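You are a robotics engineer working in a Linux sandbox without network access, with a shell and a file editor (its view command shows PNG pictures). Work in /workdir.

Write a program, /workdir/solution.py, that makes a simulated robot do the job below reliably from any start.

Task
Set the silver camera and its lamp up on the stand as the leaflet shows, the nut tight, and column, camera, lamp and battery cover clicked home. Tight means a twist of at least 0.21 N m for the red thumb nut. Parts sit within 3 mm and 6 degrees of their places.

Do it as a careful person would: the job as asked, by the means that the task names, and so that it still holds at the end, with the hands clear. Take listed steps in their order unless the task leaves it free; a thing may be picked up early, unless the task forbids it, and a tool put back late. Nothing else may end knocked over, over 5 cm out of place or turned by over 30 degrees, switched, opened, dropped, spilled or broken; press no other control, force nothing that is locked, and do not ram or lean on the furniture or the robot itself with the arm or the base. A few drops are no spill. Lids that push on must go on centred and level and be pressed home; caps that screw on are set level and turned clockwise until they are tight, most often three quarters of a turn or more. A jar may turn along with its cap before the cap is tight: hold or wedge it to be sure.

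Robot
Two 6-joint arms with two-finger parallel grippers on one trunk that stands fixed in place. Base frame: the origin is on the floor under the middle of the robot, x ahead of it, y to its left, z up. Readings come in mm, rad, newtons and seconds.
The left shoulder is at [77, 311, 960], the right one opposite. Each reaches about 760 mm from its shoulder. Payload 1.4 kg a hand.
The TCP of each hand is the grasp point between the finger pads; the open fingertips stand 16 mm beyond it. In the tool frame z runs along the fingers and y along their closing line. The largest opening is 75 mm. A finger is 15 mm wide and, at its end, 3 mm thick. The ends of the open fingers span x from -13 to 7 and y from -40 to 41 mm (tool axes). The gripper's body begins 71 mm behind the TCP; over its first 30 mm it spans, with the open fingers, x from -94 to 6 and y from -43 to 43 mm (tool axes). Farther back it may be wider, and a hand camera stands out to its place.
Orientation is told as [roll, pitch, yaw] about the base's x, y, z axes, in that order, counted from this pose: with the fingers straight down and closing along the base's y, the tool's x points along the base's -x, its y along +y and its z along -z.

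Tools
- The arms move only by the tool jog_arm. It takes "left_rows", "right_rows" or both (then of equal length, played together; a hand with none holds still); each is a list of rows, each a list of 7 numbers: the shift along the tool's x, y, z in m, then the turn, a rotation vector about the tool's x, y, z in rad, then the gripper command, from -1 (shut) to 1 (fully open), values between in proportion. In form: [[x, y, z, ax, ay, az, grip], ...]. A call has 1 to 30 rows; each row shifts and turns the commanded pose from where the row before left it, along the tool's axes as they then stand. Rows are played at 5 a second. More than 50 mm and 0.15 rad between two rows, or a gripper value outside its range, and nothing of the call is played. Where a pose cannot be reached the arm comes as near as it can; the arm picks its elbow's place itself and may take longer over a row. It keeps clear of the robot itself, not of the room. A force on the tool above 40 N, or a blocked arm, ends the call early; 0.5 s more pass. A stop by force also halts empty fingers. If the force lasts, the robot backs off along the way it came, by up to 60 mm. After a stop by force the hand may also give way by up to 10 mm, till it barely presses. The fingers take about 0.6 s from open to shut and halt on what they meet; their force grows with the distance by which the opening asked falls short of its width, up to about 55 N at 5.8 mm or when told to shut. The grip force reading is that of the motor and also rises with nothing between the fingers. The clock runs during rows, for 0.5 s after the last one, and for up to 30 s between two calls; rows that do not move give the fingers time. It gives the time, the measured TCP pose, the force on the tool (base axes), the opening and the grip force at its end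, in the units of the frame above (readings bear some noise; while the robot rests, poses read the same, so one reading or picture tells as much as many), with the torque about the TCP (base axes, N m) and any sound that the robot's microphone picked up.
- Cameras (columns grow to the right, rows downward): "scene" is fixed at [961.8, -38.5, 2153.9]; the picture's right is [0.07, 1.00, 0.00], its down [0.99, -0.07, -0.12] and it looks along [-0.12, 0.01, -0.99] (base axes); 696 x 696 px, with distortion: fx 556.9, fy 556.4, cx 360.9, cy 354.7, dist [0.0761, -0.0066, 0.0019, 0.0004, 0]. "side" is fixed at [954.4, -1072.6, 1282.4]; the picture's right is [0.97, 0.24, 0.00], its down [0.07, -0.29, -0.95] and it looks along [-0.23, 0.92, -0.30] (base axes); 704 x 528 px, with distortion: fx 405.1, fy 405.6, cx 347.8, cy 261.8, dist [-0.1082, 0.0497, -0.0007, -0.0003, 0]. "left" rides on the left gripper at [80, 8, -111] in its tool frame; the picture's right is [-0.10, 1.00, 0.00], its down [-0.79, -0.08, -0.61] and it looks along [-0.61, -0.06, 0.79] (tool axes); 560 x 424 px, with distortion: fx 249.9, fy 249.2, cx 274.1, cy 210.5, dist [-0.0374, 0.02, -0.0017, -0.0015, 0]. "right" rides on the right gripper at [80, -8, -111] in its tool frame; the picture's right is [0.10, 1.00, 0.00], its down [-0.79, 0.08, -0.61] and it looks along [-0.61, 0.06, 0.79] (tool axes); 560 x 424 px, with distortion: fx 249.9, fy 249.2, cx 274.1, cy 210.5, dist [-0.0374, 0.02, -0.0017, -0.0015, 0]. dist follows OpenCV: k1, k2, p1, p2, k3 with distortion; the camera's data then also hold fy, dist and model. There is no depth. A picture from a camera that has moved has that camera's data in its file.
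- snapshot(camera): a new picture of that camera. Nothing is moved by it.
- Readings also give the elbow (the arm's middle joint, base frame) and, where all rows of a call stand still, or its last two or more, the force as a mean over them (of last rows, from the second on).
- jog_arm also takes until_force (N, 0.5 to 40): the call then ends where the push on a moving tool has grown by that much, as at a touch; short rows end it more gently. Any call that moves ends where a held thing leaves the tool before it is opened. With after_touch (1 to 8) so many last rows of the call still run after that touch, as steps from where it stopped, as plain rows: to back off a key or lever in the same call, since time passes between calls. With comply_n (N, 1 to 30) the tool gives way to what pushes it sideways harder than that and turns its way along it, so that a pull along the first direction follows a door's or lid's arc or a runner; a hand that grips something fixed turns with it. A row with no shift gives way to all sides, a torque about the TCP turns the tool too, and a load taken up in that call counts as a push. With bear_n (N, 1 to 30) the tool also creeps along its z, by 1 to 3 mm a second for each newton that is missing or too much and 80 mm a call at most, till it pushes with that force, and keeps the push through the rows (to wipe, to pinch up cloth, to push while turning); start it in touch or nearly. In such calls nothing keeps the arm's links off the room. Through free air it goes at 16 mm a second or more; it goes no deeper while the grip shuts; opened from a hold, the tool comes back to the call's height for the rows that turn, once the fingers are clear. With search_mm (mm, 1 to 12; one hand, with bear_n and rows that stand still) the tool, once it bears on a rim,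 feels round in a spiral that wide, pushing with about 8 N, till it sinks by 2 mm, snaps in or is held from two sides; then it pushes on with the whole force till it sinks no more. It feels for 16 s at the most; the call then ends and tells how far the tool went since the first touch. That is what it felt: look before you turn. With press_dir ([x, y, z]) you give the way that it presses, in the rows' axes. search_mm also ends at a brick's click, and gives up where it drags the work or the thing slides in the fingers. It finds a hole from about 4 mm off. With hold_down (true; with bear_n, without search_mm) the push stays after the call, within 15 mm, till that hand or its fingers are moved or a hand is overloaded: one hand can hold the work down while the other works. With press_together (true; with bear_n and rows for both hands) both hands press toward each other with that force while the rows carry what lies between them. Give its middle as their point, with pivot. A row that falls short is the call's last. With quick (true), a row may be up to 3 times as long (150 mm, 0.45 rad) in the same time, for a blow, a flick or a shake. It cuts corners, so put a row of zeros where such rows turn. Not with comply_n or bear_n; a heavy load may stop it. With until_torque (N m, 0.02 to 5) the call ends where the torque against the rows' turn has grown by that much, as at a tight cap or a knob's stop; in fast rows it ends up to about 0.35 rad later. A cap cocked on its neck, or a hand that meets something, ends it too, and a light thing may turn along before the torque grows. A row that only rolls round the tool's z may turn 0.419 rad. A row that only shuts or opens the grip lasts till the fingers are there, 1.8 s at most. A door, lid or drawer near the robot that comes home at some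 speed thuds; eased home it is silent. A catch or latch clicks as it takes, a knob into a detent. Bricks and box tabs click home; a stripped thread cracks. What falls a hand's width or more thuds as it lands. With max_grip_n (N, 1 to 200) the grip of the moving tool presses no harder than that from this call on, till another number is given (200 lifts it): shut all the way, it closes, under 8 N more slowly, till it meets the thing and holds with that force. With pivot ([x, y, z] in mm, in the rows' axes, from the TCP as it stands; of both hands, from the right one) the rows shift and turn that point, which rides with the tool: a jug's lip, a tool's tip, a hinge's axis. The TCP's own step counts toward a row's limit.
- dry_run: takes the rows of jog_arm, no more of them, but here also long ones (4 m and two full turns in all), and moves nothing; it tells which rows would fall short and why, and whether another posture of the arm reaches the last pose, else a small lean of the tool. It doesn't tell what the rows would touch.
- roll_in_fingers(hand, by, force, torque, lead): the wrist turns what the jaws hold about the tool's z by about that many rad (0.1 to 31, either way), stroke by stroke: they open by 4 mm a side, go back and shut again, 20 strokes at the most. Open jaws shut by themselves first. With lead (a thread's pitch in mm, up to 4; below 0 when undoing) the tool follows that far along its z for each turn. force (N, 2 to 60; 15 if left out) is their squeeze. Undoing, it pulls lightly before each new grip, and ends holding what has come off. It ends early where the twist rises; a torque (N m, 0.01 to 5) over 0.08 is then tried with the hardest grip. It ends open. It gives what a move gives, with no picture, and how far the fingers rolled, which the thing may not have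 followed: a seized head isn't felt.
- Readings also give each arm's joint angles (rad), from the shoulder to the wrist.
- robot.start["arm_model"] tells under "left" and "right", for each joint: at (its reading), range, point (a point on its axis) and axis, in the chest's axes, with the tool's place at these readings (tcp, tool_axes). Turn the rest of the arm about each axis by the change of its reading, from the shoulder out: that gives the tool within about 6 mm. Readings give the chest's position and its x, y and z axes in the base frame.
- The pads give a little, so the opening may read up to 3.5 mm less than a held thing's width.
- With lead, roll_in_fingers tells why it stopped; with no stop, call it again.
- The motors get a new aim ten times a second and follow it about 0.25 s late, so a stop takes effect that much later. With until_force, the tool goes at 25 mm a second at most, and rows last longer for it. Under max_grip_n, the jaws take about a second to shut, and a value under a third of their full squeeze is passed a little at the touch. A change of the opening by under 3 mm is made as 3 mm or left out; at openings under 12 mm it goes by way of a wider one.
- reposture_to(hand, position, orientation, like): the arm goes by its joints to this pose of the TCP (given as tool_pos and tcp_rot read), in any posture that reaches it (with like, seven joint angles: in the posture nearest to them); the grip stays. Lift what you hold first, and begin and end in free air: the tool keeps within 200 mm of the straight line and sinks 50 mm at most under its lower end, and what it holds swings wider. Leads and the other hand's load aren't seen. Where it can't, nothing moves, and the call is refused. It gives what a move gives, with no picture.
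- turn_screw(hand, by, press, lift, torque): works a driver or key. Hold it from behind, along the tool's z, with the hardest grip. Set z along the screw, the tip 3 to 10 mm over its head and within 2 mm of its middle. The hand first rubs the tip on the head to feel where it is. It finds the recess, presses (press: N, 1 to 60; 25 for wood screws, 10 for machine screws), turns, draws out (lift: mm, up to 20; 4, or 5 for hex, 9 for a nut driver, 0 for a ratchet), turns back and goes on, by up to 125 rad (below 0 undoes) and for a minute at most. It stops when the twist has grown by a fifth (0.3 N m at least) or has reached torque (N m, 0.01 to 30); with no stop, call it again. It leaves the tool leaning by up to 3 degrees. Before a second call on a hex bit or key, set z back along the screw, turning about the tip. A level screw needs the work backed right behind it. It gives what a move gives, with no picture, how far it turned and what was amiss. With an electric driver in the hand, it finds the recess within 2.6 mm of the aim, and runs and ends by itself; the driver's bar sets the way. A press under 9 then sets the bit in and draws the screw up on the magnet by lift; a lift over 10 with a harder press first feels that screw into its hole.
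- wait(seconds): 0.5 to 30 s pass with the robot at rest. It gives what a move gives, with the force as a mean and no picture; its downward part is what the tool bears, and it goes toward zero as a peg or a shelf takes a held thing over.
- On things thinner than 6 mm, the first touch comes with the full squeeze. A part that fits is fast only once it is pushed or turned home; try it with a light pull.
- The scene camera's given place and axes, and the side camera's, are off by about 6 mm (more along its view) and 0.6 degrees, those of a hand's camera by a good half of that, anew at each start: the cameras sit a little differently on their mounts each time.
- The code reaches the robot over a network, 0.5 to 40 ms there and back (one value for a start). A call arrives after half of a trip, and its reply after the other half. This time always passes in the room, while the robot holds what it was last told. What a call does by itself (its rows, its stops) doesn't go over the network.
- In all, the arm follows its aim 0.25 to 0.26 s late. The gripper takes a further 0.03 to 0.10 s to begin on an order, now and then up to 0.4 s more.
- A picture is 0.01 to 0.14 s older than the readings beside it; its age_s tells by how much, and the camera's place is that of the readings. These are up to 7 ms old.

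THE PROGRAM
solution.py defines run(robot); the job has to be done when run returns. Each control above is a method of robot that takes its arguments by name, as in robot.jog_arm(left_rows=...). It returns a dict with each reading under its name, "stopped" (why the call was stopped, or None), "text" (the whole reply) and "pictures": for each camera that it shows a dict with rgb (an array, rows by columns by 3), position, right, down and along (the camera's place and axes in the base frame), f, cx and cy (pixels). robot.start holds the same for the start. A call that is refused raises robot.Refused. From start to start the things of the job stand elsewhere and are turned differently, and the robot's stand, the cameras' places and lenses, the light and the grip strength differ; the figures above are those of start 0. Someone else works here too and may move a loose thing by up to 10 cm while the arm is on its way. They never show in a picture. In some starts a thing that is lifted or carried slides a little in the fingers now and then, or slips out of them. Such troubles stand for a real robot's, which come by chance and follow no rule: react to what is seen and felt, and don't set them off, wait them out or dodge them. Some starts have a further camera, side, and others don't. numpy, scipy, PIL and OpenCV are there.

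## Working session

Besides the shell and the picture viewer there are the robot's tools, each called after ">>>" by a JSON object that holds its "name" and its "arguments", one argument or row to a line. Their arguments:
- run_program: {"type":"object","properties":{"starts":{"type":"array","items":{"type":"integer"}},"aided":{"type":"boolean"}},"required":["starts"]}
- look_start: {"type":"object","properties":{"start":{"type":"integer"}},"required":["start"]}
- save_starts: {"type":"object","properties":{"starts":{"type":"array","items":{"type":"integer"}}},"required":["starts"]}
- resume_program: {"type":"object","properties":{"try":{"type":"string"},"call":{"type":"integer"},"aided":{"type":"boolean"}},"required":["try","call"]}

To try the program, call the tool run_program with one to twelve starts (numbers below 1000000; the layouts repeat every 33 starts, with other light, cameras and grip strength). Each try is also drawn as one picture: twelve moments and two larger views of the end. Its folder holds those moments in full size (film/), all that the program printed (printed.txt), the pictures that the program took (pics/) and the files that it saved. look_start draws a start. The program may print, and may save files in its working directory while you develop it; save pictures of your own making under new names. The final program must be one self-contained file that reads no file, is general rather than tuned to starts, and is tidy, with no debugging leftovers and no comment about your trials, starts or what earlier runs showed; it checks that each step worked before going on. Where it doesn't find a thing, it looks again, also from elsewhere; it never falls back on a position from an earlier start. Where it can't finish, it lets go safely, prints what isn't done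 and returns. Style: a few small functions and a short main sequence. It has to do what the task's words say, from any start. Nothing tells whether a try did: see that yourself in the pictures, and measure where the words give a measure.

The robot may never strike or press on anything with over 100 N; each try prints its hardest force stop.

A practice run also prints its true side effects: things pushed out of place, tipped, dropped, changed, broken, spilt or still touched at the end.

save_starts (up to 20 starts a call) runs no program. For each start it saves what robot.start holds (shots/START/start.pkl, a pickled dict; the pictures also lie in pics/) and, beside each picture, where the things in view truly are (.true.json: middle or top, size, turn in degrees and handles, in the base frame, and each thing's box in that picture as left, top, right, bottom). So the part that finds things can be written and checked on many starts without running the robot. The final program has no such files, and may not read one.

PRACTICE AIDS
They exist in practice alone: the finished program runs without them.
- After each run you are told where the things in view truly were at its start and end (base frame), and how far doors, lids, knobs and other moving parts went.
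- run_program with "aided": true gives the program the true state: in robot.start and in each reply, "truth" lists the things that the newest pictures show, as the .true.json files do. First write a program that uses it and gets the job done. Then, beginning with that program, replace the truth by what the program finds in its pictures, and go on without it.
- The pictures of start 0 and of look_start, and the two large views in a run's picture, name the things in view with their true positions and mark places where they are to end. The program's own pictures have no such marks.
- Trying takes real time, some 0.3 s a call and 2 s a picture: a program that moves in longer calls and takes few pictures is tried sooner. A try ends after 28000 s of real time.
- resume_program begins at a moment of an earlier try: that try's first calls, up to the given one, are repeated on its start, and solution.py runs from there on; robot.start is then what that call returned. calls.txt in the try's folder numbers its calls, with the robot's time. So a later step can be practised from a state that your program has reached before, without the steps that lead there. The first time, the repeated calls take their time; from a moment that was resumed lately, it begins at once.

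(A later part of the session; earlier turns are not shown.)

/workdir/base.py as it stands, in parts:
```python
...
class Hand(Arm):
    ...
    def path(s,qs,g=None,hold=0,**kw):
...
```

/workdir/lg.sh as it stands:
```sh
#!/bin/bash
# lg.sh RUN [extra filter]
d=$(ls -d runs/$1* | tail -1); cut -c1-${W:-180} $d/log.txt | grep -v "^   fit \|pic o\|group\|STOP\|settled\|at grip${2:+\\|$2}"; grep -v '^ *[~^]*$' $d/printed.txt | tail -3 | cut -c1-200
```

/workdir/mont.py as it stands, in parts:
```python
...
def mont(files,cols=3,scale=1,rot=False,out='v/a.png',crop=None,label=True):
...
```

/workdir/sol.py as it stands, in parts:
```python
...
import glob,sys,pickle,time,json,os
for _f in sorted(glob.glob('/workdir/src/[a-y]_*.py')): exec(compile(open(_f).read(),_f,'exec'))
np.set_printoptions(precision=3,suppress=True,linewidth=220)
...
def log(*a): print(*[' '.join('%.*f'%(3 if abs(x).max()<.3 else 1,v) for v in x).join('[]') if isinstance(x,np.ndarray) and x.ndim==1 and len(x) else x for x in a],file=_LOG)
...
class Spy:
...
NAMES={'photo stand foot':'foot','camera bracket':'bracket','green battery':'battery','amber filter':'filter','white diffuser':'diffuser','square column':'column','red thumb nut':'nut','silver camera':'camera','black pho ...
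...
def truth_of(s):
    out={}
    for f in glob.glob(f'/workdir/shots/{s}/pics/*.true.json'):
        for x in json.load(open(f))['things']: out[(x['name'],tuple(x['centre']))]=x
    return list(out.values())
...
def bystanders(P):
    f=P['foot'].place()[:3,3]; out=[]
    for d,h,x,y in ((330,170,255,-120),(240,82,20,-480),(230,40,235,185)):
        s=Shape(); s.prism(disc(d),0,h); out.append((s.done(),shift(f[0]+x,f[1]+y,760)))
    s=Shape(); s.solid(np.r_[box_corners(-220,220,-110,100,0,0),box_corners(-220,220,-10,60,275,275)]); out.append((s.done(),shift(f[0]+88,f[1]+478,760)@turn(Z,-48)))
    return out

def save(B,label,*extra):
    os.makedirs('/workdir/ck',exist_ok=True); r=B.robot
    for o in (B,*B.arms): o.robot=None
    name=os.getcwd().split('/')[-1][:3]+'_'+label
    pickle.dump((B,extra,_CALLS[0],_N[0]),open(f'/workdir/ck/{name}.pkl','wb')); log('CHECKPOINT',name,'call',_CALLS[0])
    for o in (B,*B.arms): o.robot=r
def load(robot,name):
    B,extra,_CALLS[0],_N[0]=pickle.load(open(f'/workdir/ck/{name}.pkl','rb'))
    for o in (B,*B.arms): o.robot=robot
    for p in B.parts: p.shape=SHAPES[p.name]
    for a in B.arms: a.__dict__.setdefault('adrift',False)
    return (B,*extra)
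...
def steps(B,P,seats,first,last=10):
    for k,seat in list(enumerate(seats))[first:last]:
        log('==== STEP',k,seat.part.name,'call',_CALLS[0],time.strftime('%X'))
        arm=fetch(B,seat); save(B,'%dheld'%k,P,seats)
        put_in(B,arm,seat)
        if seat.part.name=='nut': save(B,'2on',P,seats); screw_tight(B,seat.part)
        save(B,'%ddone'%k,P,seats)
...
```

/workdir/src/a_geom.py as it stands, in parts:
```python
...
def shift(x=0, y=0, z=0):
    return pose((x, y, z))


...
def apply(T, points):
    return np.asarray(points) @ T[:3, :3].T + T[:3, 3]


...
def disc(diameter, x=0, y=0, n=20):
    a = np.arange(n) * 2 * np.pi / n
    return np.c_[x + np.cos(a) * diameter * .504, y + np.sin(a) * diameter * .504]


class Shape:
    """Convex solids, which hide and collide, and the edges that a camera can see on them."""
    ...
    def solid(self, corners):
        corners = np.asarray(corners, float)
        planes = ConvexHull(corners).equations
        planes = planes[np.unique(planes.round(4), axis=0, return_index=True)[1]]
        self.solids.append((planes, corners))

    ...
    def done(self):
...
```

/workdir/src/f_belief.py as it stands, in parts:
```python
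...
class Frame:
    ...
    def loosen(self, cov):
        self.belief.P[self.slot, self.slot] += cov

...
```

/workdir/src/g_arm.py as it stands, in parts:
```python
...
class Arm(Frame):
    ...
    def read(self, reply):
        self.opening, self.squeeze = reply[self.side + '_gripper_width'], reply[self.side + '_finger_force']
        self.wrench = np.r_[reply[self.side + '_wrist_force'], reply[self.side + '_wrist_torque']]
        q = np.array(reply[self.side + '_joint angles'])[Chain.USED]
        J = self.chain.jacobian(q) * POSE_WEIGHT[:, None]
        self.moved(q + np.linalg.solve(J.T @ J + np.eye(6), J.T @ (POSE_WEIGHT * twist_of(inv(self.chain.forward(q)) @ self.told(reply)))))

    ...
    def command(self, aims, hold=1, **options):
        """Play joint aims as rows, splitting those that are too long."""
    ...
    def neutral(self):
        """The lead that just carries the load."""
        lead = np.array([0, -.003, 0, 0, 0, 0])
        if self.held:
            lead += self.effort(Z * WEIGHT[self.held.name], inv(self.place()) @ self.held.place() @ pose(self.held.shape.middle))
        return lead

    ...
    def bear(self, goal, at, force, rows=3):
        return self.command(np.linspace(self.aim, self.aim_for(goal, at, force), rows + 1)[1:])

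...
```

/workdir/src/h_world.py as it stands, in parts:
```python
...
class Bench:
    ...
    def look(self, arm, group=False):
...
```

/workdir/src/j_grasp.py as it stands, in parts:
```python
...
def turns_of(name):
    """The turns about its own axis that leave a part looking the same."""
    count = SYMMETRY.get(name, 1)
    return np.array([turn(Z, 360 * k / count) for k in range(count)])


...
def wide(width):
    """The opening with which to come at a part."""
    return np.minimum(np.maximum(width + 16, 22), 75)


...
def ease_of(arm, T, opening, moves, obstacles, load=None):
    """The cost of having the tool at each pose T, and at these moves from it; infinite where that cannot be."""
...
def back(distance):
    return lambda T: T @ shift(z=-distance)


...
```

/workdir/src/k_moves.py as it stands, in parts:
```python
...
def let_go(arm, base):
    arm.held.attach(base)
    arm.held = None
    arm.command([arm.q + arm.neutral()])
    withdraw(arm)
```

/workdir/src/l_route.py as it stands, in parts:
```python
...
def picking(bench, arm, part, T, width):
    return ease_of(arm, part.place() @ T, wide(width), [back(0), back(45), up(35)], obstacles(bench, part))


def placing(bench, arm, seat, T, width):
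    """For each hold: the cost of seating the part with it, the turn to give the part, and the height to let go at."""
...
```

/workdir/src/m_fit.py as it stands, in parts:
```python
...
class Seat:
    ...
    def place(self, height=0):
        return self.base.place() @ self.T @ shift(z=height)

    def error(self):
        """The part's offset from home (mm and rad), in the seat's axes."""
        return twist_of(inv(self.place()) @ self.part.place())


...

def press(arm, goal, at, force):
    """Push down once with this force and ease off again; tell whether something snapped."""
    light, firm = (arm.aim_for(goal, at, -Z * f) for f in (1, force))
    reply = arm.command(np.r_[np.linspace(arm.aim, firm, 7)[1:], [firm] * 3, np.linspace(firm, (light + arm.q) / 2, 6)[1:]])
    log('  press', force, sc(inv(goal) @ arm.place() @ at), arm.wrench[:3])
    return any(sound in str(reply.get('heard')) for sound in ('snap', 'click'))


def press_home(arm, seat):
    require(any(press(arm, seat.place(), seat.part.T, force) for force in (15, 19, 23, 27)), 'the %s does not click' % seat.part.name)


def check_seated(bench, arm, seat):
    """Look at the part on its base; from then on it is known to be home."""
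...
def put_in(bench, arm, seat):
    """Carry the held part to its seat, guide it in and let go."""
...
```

```bash
cd /workdir && cat > solution.py <<'E'
import sys; sys.path.insert(0,'/workdir')
from sol import *
import sol
def run(robot):
    robot=Spy(robot); B,P,seats=load(robot,'029_3held'); R=B.right; L=B.left
    def ph(arm,seat):
        B.look(arm); save(B,'3in',P,seats)
        for f in range(6,34,2):
            r=arm.bear(seat.place(),seat.part.T,-Z*f,rows=3); log(f,seat.error()/[1,1,1,DEG,DEG,DEG],arm.wrench,arm.aim-arm.q)
            if r.get('heard'): break
        B.look(arm); log(seat.error()/[1,1,1,DEG,DEG,DEG],[t for t in robot.truth if 'lamp' in t['name']])
        raise SystemExit
    sol.press_home=ph
    put_in(B,L,seats[3])
E
```

```text
(no output)
```

>>> {"name": "resume_program", "arguments": {
  "try": "029_start8",
  "call": 370,
  "aided": true
}}

```text
start 8: the program ran to its end; ended at 604 s after 31 calls; force stops 0; side effects: ps lamp is still touched; picture: runs/030_start8/film.png
truly, at the start (base frame, mm): photo stand foot middle [511.0, 58.0, 782.0], turned -80.0 degrees; camera bracket middle [368.0, 78.0, 782.0], turned -94.0 degrees; green battery middle [582.0, -73.0, 785.0], turned 56.0 degrees; green battery middle [366.0, -298.0, 785.0], turned -147.0 degrees; amber filter middle [405.0, -130.0, 807.0], turned -90.0 degrees; white diffuser middle [408.0, -220.0, 816.0], turned -90.0 degrees; square column middle [486.0, -115.0, 831.0], turned -90.0 degrees; red thumb nut middle [394.0, 252.0, 768.0], turned 117.0 degrees; silver camera middle [537.0, 244.0, 790.0], turned -90.0 degrees; black photo lamp middle [468.0, 281.0, 795.0], turned -97.0 degrees; blue battery cover middle [354.0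, 329.0, 766.0], turned 85.0 degrees; bracket rest middle [368.0, 78.0, 767.0], turned -94.0 degrees; blue washing bowl middle [540.0, -430.0, 801.0], turned 0.0 degrees; camera parts holder middle [441.0, -175.0, 771.0], turned -90.0 degrees; photo stand leaflet middle [605.0, 528.0, 893.0], turned -48.0 degrees
truly, at the end (base frame, mm): photo stand foot middle [511.0, 58.0, 782.0], turned -80.0 degrees; camera bracket middle [511.0, 58.0, 891.0], turned -81.0 degrees; green battery middle [582.0, -73.0, 785.0], turned 56.0 degrees; green battery middle [366.0, -298.0, 785.0], turned -147.0 degrees; amber filter middle [405.0, -130.0, 807.0], turned -90.0 degrees; white diffuser middle [408.0, -220.0, 816.0], turned -90.0 degrees; square column middle [511.0, 58.0, 837.0], turned -80.0 degrees; red thumb nut middle [511.0, 58.0, 900.0], turned 95.0 degrees; silver camera middle [537.0, 244.0, 790.0], turned -90.0 degrees; black photo lamp middle [512.0, -2.0, 926.0], turned -80.0 degrees; blue battery cover middle [354.0, 329.0, 766.0], turned 85.0 degrees; bracket rest middle [368.0, 78.0, 767.0], turned -94.0 degrees; camera parts holder middle [441.0, -175.0, 771.0], turned -90.0 degrees; glass cake dome middle [770.0, -80.0, 862.0], turned 0.0 degrees; side plate middle [760.0, 240.0, 789.0], turned -25.0 degrees; side plate middle [760.0, 240.0, 782.0], turned 2.0 degrees
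```

```bash
cd /workdir && ./lg.sh 030
```

```text
  hover [1.8 0.5 14.9 0.2 -0.3 0.1]
  feel 0 [1.6 -0.5 7.8 0.1 0.1 -0.1] [7.5 -4.8 2.1]
  feel 1 [1.3 -0.6 1.8 0.2 0.1 -0.1] [1.5 -1.0 1.6]
  slide [1.3 -0.6 1.8 0.2 0.1 -0.1] [1.5 -1.0 1.6]
CHECKPOINT 030_3in call 390
6 [-0.2 0.8 1.6 0.5 -0.3 0.1] [2.1 -2.1 6.4 0.2 0.0 -0.0] [-0.005 0.030 0.022 0.045 -0.045 0.001]
8 [1.6 -0.0 1.0 0.3 -0.2 -0.0] [-4.1 5.1 4.4 0.1 -0.1 -0.0] [-0.003 0.074 0.010 0.086 -0.054 -0.003]
10 [2.6 0.4 1.1 0.4 -0.4 -0.1] [-1.6 1.5 7.4 0.1 -0.1 -0.1] [-0.008 0.084 0.019 0.108 -0.062 -0.008]
12 [1.1 0.3 0.6 0.2 -0.2 -0.1] [-2.6 2.4 8.6 -0.0 -0.2 0.0] [-0.007 0.094 0.030 0.127 -0.071 -0.008]
14 [2.0 -1.1 0.5 0.1 -0.2 -0.2] [-0.3 2.0 11.2 0.0 -0.1 -0.1] [-0.007 0.102 0.041 0.143 -0.072 0.002]
16 [1.1 -0.1 0.5 0.1 -0.2 -0.1] [-2.1 3.2 11.6 0.0 -0.2 -0.0] [-0.007 0.117 0.049 0.161 -0.077 -0.001]
18 [2.1 -0.0 0.3 -0.0 -0.1 -0.2] [-1.7 3.0 14.0 -0.0 -0.1 -0.0] [-0.005 0.123 0.068 0.173 -0.086 0.000]
20 [2.7 -0.5 0.9 0.4 -0.6 -0.2] [3.4 -2.7 16.1 0.2 -0.1 -0.1] [-0.007 0.099 0.083 0.180 -0.095 0.006]
  [399] jog_arm ['stopped in row 4 (left hand): the arm was blocked; the commanded pose is now the measured one']
22 [4.0 4.8 10.7 1.6 -1.2 0.4] [1.0 -1.6 4.5 0.0 0.1 -0.0] [0.000 0.000 0.000 0.000 0.000 0.000]
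  [400] jog_arm ['heard: snap', 'stopped in row 7 (left hand): the arm was blocked; the commanded pose is now the measured one']
24 [4.3 5.8 10.5 1.9 -1.4 0.4] [-1.2 -1.3 5.6 0.1 0.2 0.2] [0.000 0.000 0.000 0.000 0.000 0.000]
[-0.1 0.3 0.4 0.5 -0.1 0.2] [{'name': 'black photo lamp', 'centre': [512.0, -2.0, 926.0], 'size': [73.0, 48.0, 70.0], 'yaw': -80.0, 'tilt': 0, 'foot_top_z': [891.0, 961.0]}]
```

```bash
cd /workdir && python3 - <<'E'
s=open('/workdir/src/m_fit.py').read()
a=s.index("def press("); b=s.index("def press_home(")
s=s[:a]+'''def press(arm, at, force):
    """Push down once with this force and ease off again; tell whether something snapped."""
    rest, effort = arm.q + arm.neutral(), arm.effort(-Z * force, at)
    effort += np.clip(effort, -arm.lag, arm.lag)
    reply = arm.command(rest + np.outer([.2, .4, .6, .8, 1, 1, .8, .6, .4, .2, .05], effort))
    log('  press', force, arm.wrench[:3])
    return any(sound in str(reply.get('heard')) for sound in ('snap', 'click'))


'''+s[b:]
s=s.replace("press(arm, seat.place(), seat.part.T, force) for force in (15, 19, 23, 27)","press(arm, seat.part.T, force) for force in FORCES").replace("def press_home(","FORCES = (8, 10, 12, 14, 16, 18, 20, 22, 25, 28)\n\n\ndef press_home(")
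open('/workdir/src/m_fit.py','w').write(s)
E
cat > solution.py <<'E'
import sys; sys.path.insert(0,'/workdir')
from sol import *
import sol
def run(robot):
    robot=Spy(robot); B,P,seats=load(robot,'030_3in'); R=B.right; L=B.left; seat=seats[3]
    press_home(L,seat); log(seat.error()/[1,1,1,DEG,DEG,DEG])
    for f in (22,26,30): press(L,seat.part.T,f); log(seat.error()/[1,1,1,DEG,DEG,DEG])
    let_go(L,seat.base); B.foot.loosen(ON_TABLE); check_seated(B,L,seat); save(B,'3done',P,seats)
E
export OPENBLAS_NUM_THREADS=1; python3 - <<'E'
from sol import *
B,P,seats=load(None,'029_3done'); seat=seats[4]; p=seat.part; print(p.T[:3,3])
g=GRASPS('battery'); print(len(g.T)); turns=turns_of('battery'); T=(turns[:,None]@g.T).reshape(-1,4,4); w=np.full(len(T),14.)
for a in B.arms:
    pk=picking(B,a,p,T,w).reshape(18,-1).min(0); pl=placing(B,a,seat,g.T,g.width)[0]; print(a.side,np.isfinite(pk).sum(),np.isfinite(pl).sum())
    ob=[(o.shape,o.place()) for o in B.parts if o is not p]+FURNITURE
    for k,b in enumerate(B.scenery): print(k,np.isfinite(ease_of(a,p.place()@T,wide(w),[back(0),back(45),up(35)],ob+[b])).sum(), b[0].gap(apply(inv(b[1]),p.T[None,:3,3]+20*Z)))
E
```

```text
[582.433 -72.803 760.568]
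768
left 0 37
0 0 [18.725]
1 0 [233.473]
2 0 [241.147]
3 0 [298.064]
right 0 44
0 0 [18.725]
1 179 [233.473]
2 179 [241.147]
3 179 [298.064]
```

>>> {"name": "resume_program", "arguments": {
  "try": "030_start8",
  "call": 390,
  "aided": true
}}

```text
start 8: the program ran to its end; ended at 625 s after 15 calls; force stops 0; side effects: none; picture: runs/031_start8/film.png
truly, at the start (base frame, mm): photo stand foot middle [511.0, 58.0, 782.0], turned -80.0 degrees; camera bracket middle [368.0, 78.0, 782.0], turned -94.0 degrees; green battery middle [582.0, -73.0, 785.0], turned 56.0 degrees; green battery middle [366.0, -298.0, 785.0], turned -147.0 degrees; amber filter middle [405.0, -130.0, 807.0], turned -90.0 degrees; white diffuser middle [408.0, -220.0, 816.0], turned -90.0 degrees; square column middle [486.0, -115.0, 831.0], turned -90.0 degrees; red thumb nut middle [394.0, 252.0, 768.0], turned 117.0 degrees; silver camera middle [537.0, 244.0, 790.0], turned -90.0 degrees; black photo lamp middle [468.0, 281.0, 795.0], turned -97.0 degrees; blue battery cover middle [354.0, 329.0, 766.0], turned 85.0 degrees; bracket rest middle [368.0, 78.0, 767.0], turned -94.0 degrees; blue washing bowl middle [540.0, -430.0, 801.0], turned 0.0 degrees; camera parts holder middle [441.0, -175.0, 771.0], turned -90.0 degrees; photo stand leaflet middle [605.0, 528.0, 893.0], turned -48.0 degrees
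truly, at the end (base frame, mm): photo stand foot middle [511.0, 58.0, 782.0], turned -80.0 degrees; camera bracket middle [510.0, 58.0, 891.0], turned -81.0 degrees; green battery middle [582.0, -73.0, 785.0], turned 56.0 degrees; green battery middle [366.0, -298.0, 785.0], turned -147.0 degrees; amber filter middle [405.0, -130.0, 807.0], turned -90.0 degrees; white diffuser middle [408.0, -220.0, 816.0], turned -90.0 degrees; square column middle [511.0, 58.0, 837.0], turned -80.0 degrees; red thumb nut middle [511.0, 58.0, 900.0], turned 95.0 degrees; silver camera middle [537.0, 244.0, 790.0], turned -90.0 degrees; black photo lamp middle [511.0, -2.0, 926.0], turned -80.0 degrees; blue battery cover middle [354.0, 329.0, 766.0], turned 85.0 degrees; bracket rest middle [368.0, 78.0, 767.0], turned -94.0 degrees; camera parts holder middle [441.0, -175.0, 771.0], turned -90.0 degrees; glass cake dome middle [770.0, -80.0, 862.0], turned 0.0 degrees; blue washing bowl middle [540.0, -430.0, 801.0], turned 0.0 degrees; side plate middle [760.0, 240.0, 789.0], turned -25.0 degrees
```

```bash
cd /workdir && ./lg.sh 031
```

```text
  press 8 [-1.1 3.3 -2.0]
  press 10 [1.4 -1.5 -0.3]
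  press 12 [-0.8 1.7 0.2]
  press 14 [2.1 -0.5 1.1]
  press 16 [-2.0 1.8 -1.3]
  press 18 [-1.4 2.7 -2.0]
  press 20 [0.6 1.3 0.6]
  [398] jog_arm ['heard: snap']
  press 22 [1.7 0.1 -0.2]
[-0.5 1.0 0.8 0.9 0.0 0.5]
  press 22 [0.3 1.7 -0.3]
[-0.6 1.2 0.7 1.0 -0.0 0.5]
  press 26 [0.1 0.7 0.5]
[-0.4 1.2 0.5 1.0 0.0 0.5]
  [401] jog_arm ['stopped in row 11 (left hand): the arm was blocked; the commanded pose is now the measured one']
  press 30 [0.4 -0.2 4.2]
[-0.5 0.4 -1.3 0.7 0.1 0.3]
  seated lamp True [-0.2 0.5 0.1 0.1 -0.0 0.4]
CHECKPOINT 031_3done call 405
```

```bash
cd /workdir && sed -i 's/^FORCES = .*/FORCES = (18, 23, 27, 31)/' src/m_fit.py && python3 - <<'E'
from sol import *
import collections
near=collections.defaultdict(list)
for s in range(40):
    t=truth_of(s); job=[x for x in t if x['name'] in NAMES]
    for x in t:
        if x['name'] not in NAMES:
            d=min((np.linalg.norm(np.array(x['centre'][:2])-j['centre'][:2]),NAMES[j['name']]) for j in job)
            near[x['name']].append((round(d[0]),d[1],s,x['size'],x['centre'][2],x['yaw']))
for n,v in near.items(): print(n,len(v),sorted(v)[:3])
print(json.load(open('shots/0/pics/000_scene.true.json')).keys())
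E
python3 -c "
from mont import *
mont([f'shots/{s}/pics/000_scene.png' for s in (2,6,13,15,20,24)],3,0.62)"
```

```text
bracket rest 28 [(0, 'bracket', 1, [172.0, 52.0, 14.0], 767.0, -90.0), (0, 'bracket', 3, [172.0, 52.0, 14.0], 767.0, -93.0), (0, 'bracket', 5, [172.0, 52.0, 14.0], 767.0, -89.0)]
photo stand leaflet 23 [(273, 'camera', 23, [420.0, 193.0, 265.0], 893.0, -48.0), (273, 'cover', 4, [420.0, 193.0, 265.0], 893.0, -48.0), (273, 'cover', 37, [420.0, 193.0, 265.0], 893.0, -48.0)]
blue washing bowl 30 [(139, 'battery', 27, [220.0, 214.0, 82.0], 801.0, 0.0), (139, 'battery', 31, [220.0, 214.0, 82.0], 801.0, 0.0), (147, 'battery', 30, [220.0, 214.0, 82.0], 801.0, 0.0)]
glass cake dome 5 [(202, 'battery', 3, [300.0, 292.0, 204.0], 862.0, 0.0), (202, 'battery', 36, [300.0, 292.0, 204.0], 862.0, 0.0), (216, 'battery', 22, [300.0, 292.0, 204.0], 862.0, 0.0)]
side plate 6 [(196, 'camera', 6, [200.0, 197.0, 20.0], 789.0, -25.0), (197, 'camera', 16, [200.0, 197.0, 20.0], 776.0, 21.0), (197, 'camera', 16, [200.0, 197.0, 20.0], 782.0, 2.0)]
dict_keys(['time_s', 'things'])
```

View /workdir/v/a.png

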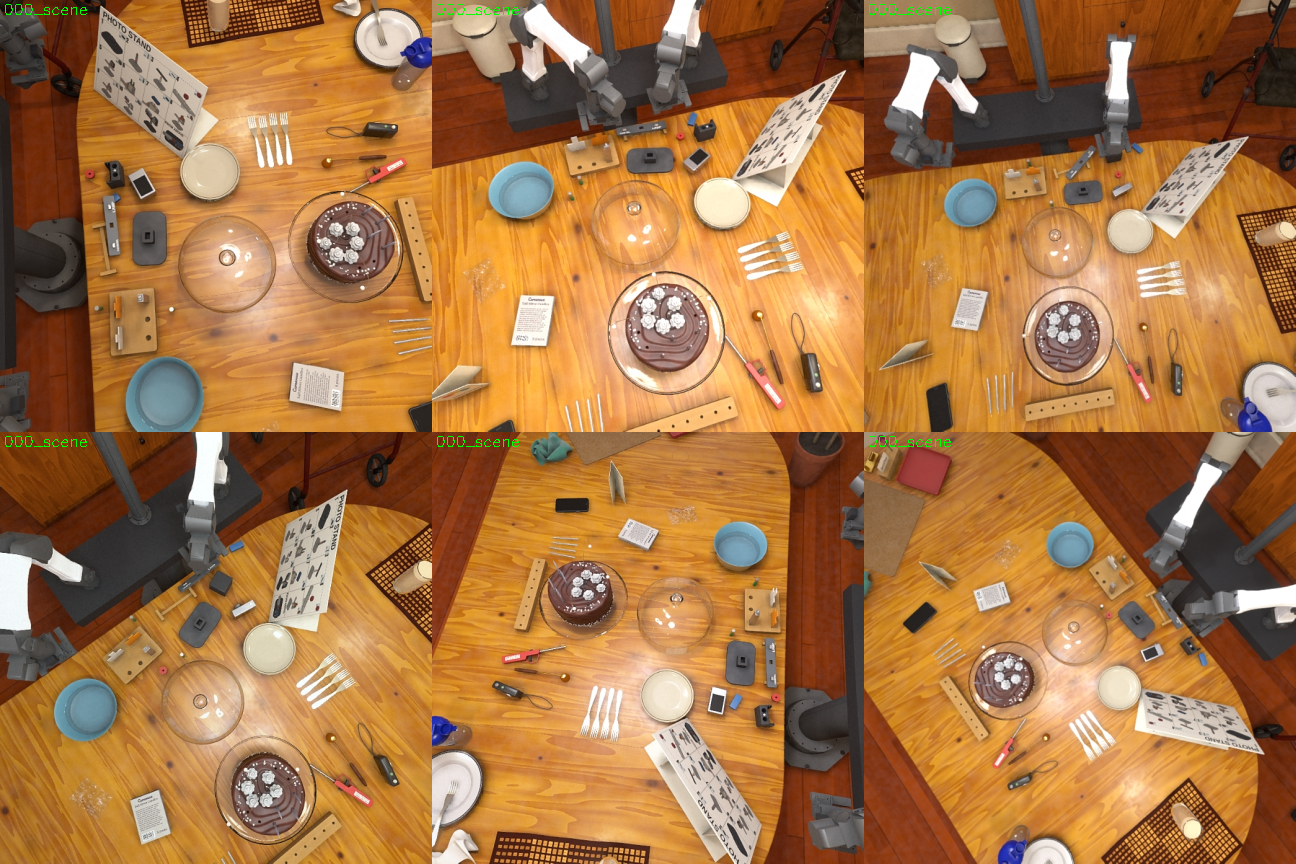

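```bash
cd /workdir && python3 - <<'E'
s=open('/workdir/sol.py').read()
s=s.replace("for d,h,x,y in ((330,170,255,-120),(240,82,20,-480),(230,40,235,185)):","s=Shape(); s.solid(np.concatenate([np.c_[disc(d),[z]*20] for d,z in ((300,0),(300,90),(260,140),(160,170),(40,204))])); out.append((s.done(),shift(f[0]+259,f[1]-130,760)))\n    for d,h,x,y in ((220,82,25,-485),(200,40,245,185)):")
open('/workdir/sol.py','w').write(s)
E
cat > solution.py <<'E'
import sys; sys.path.insert(0,'/workdir')
from sol import *
def run(robot):
    robot=Spy(robot); B,P,seats=load(robot,'031_3done'); R=B.right; L=B.left; B.scenery=bystanders(P)
    steps(B,P,seats,4)
E
```

```text
(no output)
```

>>> {"name": "resume_program", "arguments": {
  "try": "031_start8",
  "call": 405,
  "aided": true
}}

```text
start 8: the program crashed; ended at 718 s after 54 calls; force stops 0; side effects: none; picture: runs/032_start8/film.png
truly, at the start (base frame, mm): photo stand foot middle [511.0, 58.0, 782.0], turned -80.0 degrees; camera bracket middle [368.0, 78.0, 782.0], turned -94.0 degrees; green battery middle [582.0, -73.0, 785.0], turned 56.0 degrees; green battery middle [366.0, -298.0, 785.0], turned -147.0 degrees; amber filter middle [405.0, -130.0, 807.0], turned -90.0 degrees; white diffuser middle [408.0, -220.0, 816.0], turned -90.0 degrees; square column middle [486.0, -115.0, 831.0], turned -90.0 degrees; red thumb nut middle [394.0, 252.0, 768.0], turned 117.0 degrees; silver camera middle [537.0, 244.0, 790.0], turned -90.0 degrees; black photo lamp middle [468.0, 281.0, 795.0], turned -97.0 degrees; blue battery cover middle [354.0, 329.0, 766.0], turned 85.0 degrees; bracket rest middle [368.0, 78.0, 767.0], turned -94.0 degrees; blue washing bowl middle [540.0,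 -430.0, 801.0], turned 0.0 degrees; camera parts holder middle [441.0, -175.0, 771.0], turned -90.0 degrees; photo stand leaflet middle [605.0, 528.0, 893.0], turned -48.0 degrees
truly, at the end (base frame, mm): photo stand foot middle [511.0, 58.0, 782.0], turned -80.0 degrees; camera bracket middle [510.0, 58.0, 891.0], turned -81.0 degrees; green battery middle [523.0, -16.0, 944.0], turned 1.0 degrees; green battery middle [518.0, 14.0, 944.0], turned -81.0 degrees; amber filter middle [405.0, -130.0, 807.0], turned -90.0 degrees; white diffuser middle [408.0, -220.0, 816.0], turned -90.0 degrees; square column middle [511.0, 58.0, 837.0], turned -80.0 degrees; red thumb nut middle [511.0, 58.0, 900.0], turned 95.0 degrees; silver camera middle [537.0, 244.0, 790.0], turned -90.0 degrees; black photo lamp middle [511.0, -3.0, 926.0], turned -80.0 degrees; blue battery cover middle [354.0, 329.0, 766.0], turned 85.0 degrees; bracket rest middle [368.0, 78.0, 767.0], turned -94.0 degrees; camera parts holder middle [441.0, -175.0, 771.0], turned -90.0 degrees; glass cake dome middle [770.0, -80.0, 862.0], turned 0.0 degrees; side plate middle [760.0, 240.0, 789.0], turned -25.0 degrees; side plate middle [760.0, 240.0, 782.0], turned 2.0 degrees
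Traceback (most recent call last):
  File "solution.py", line 5, in run
    steps(B,P,seats,4)
    ~~~~~^^^^^^^^^^^^^
  File "/workdir/sol.py", line 92, in steps
    put_in(B,arm,seat)
    ~~~~~~^^^^^^^^^^^^
  File "/workdir/src/m_fit.py", line 97, in put_in
    check_seated(bench, arm, seat)
    ~~~~~~~~~~~~^^^^^^^^^^^^^^^^^^
  File "/workdir/src/m_fit.py", line 77, in check_seated
    require(seen and abs(error[:3]).max() < 2.5 and abs(error[3:5]).max() < 4 * DEG, 'the %s is not home' % part.name)
    ~~~~~~~^^^^^^^^^^^^^^^^^^^^^^^^^^^^^^^^^^^^^^^^^^^^^^^^^^^^^^^^^^^^^^^^^^^^^^^^^^^^^^^^^^^^^^^^^^^^^^^^^^^^^^^^^^^
  File "/workdir/src/k_moves.py", line 9, in require
    raise Trouble(what)
sol.Trouble: the battery is not home
```

```bash
cd /workdir && ./lg.sh 032
```

```text
==== STEP 4 battery call 405 16:34:12
ROUTE battery 1.03 right 14 [-3.0 -0.5 39.0] [0.7 0.1 -0.7]
   gripped battery 12.9 54.0 [0.4 0.1 -0.2]
CHECKPOINT 032_4held call 419
  hover [-0.8 -0.5 45.2 -0.1 0.4 -0.1]
  feel 0 [-0.5 -1.3 38.6 -0.1 0.4 -0.1] [5.2 4.0 2.8]
  feel 1 [-1.4 -0.1 27.2 -0.3 0.7 0.1] [5.6 4.0 1.2]
  slide [-1.4 -0.1 27.2 -0.3 0.7 0.1] [5.6 4.0 1.2]
  slide [-0.8 -1.1 9.7 -0.4 0.7 -0.0] [5.6 3.2 3.0]
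  seated battery True [-0.9 -1.2 -0.2 -0.2 0.6 -0.1]
CHECKPOINT 032_4done call 432
==== STEP 5 battery call 432 16:34:41
ROUTE battery 0.99 right 14 [-0.0 0.0 39.0] [0.0 0.8 -0.6]
   gripped battery 12.9 53.6 [-1.4 -0.3 -0.4]
CHECKPOINT 032_5held call 444
  hover [-0.3 0.4 45.4 -0.1 0.2 0.1]
  feel 0 [-0.6 -0.8 40.1 -0.0 0.3 0.1] [3.4 2.8 3.0]
  feel 1 [-0.1 -0.3 22.4 -1.1 -0.5 -0.0] [2.3 2.0 2.6]
  slide [-0.1 -0.3 22.4 -1.1 -0.5 -0.0] [2.3 2.0 2.6]
  slide [-0.2 0.1 8.6 -0.0 0.1 0.1] [5.1 4.4 2.9]
  seated battery False [-0.2 0.0 -5.5 -0.1 0.1 0.1]
  File "/workdir/src/k_moves.py", line 9, in require
    raise Trouble(what)
sol.Trouble: the battery is not home
```

```bash
cd /workdir && grep 'fit bat' runs/032_start8/log.txt | tail -8 | cut -c1-150; python3 - <<'E'
from mont import *
import glob
f=sorted(glob.glob('runs/032_start8/o*.jpg')); print(len(f))
mont([f[i] for i in (0,4,5,-3,-2,-1)],3,1,crop=(350,280,770,700))
E
```

```text
   fit battery True q 0.50 n 21 s 0.5 [0.1 -0.2 3.9 0.3 -0.2 -0.0]
   fit battery True q 0.84 n 57 s 0.6 [-0.0 -0.6 -0.3 -0.3 -0.3 0.2]
   fit battery True q 0.83 n 56 s 0.6 [0.1 1.0 -0.2 1.1 -0.2 0.0]
   fit battery True q 0.49 n 28 s 0.9 [-0.102 0.046 -0.246 -0.013 -0.044 -0.012]
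   fit battery True q 0.73 n 57 s 0.2 [0.007 0.074 0.028 0.148 0.027 -0.009]
   fit battery True q 0.49 n 27 s 0.4 [-0.027 -0.004 -0.089 0.007 -0.017 -0.005]
   fit battery True q 0.46 n 21 s 0.3 [-0.004 -0.043 -0.047 0.028 -0.004 -0.002]
   fit battery False q 0.22 n 46 s 3.4 [-0.5 0.1 26.8 -0.8 -0.1 0.0]
12
```

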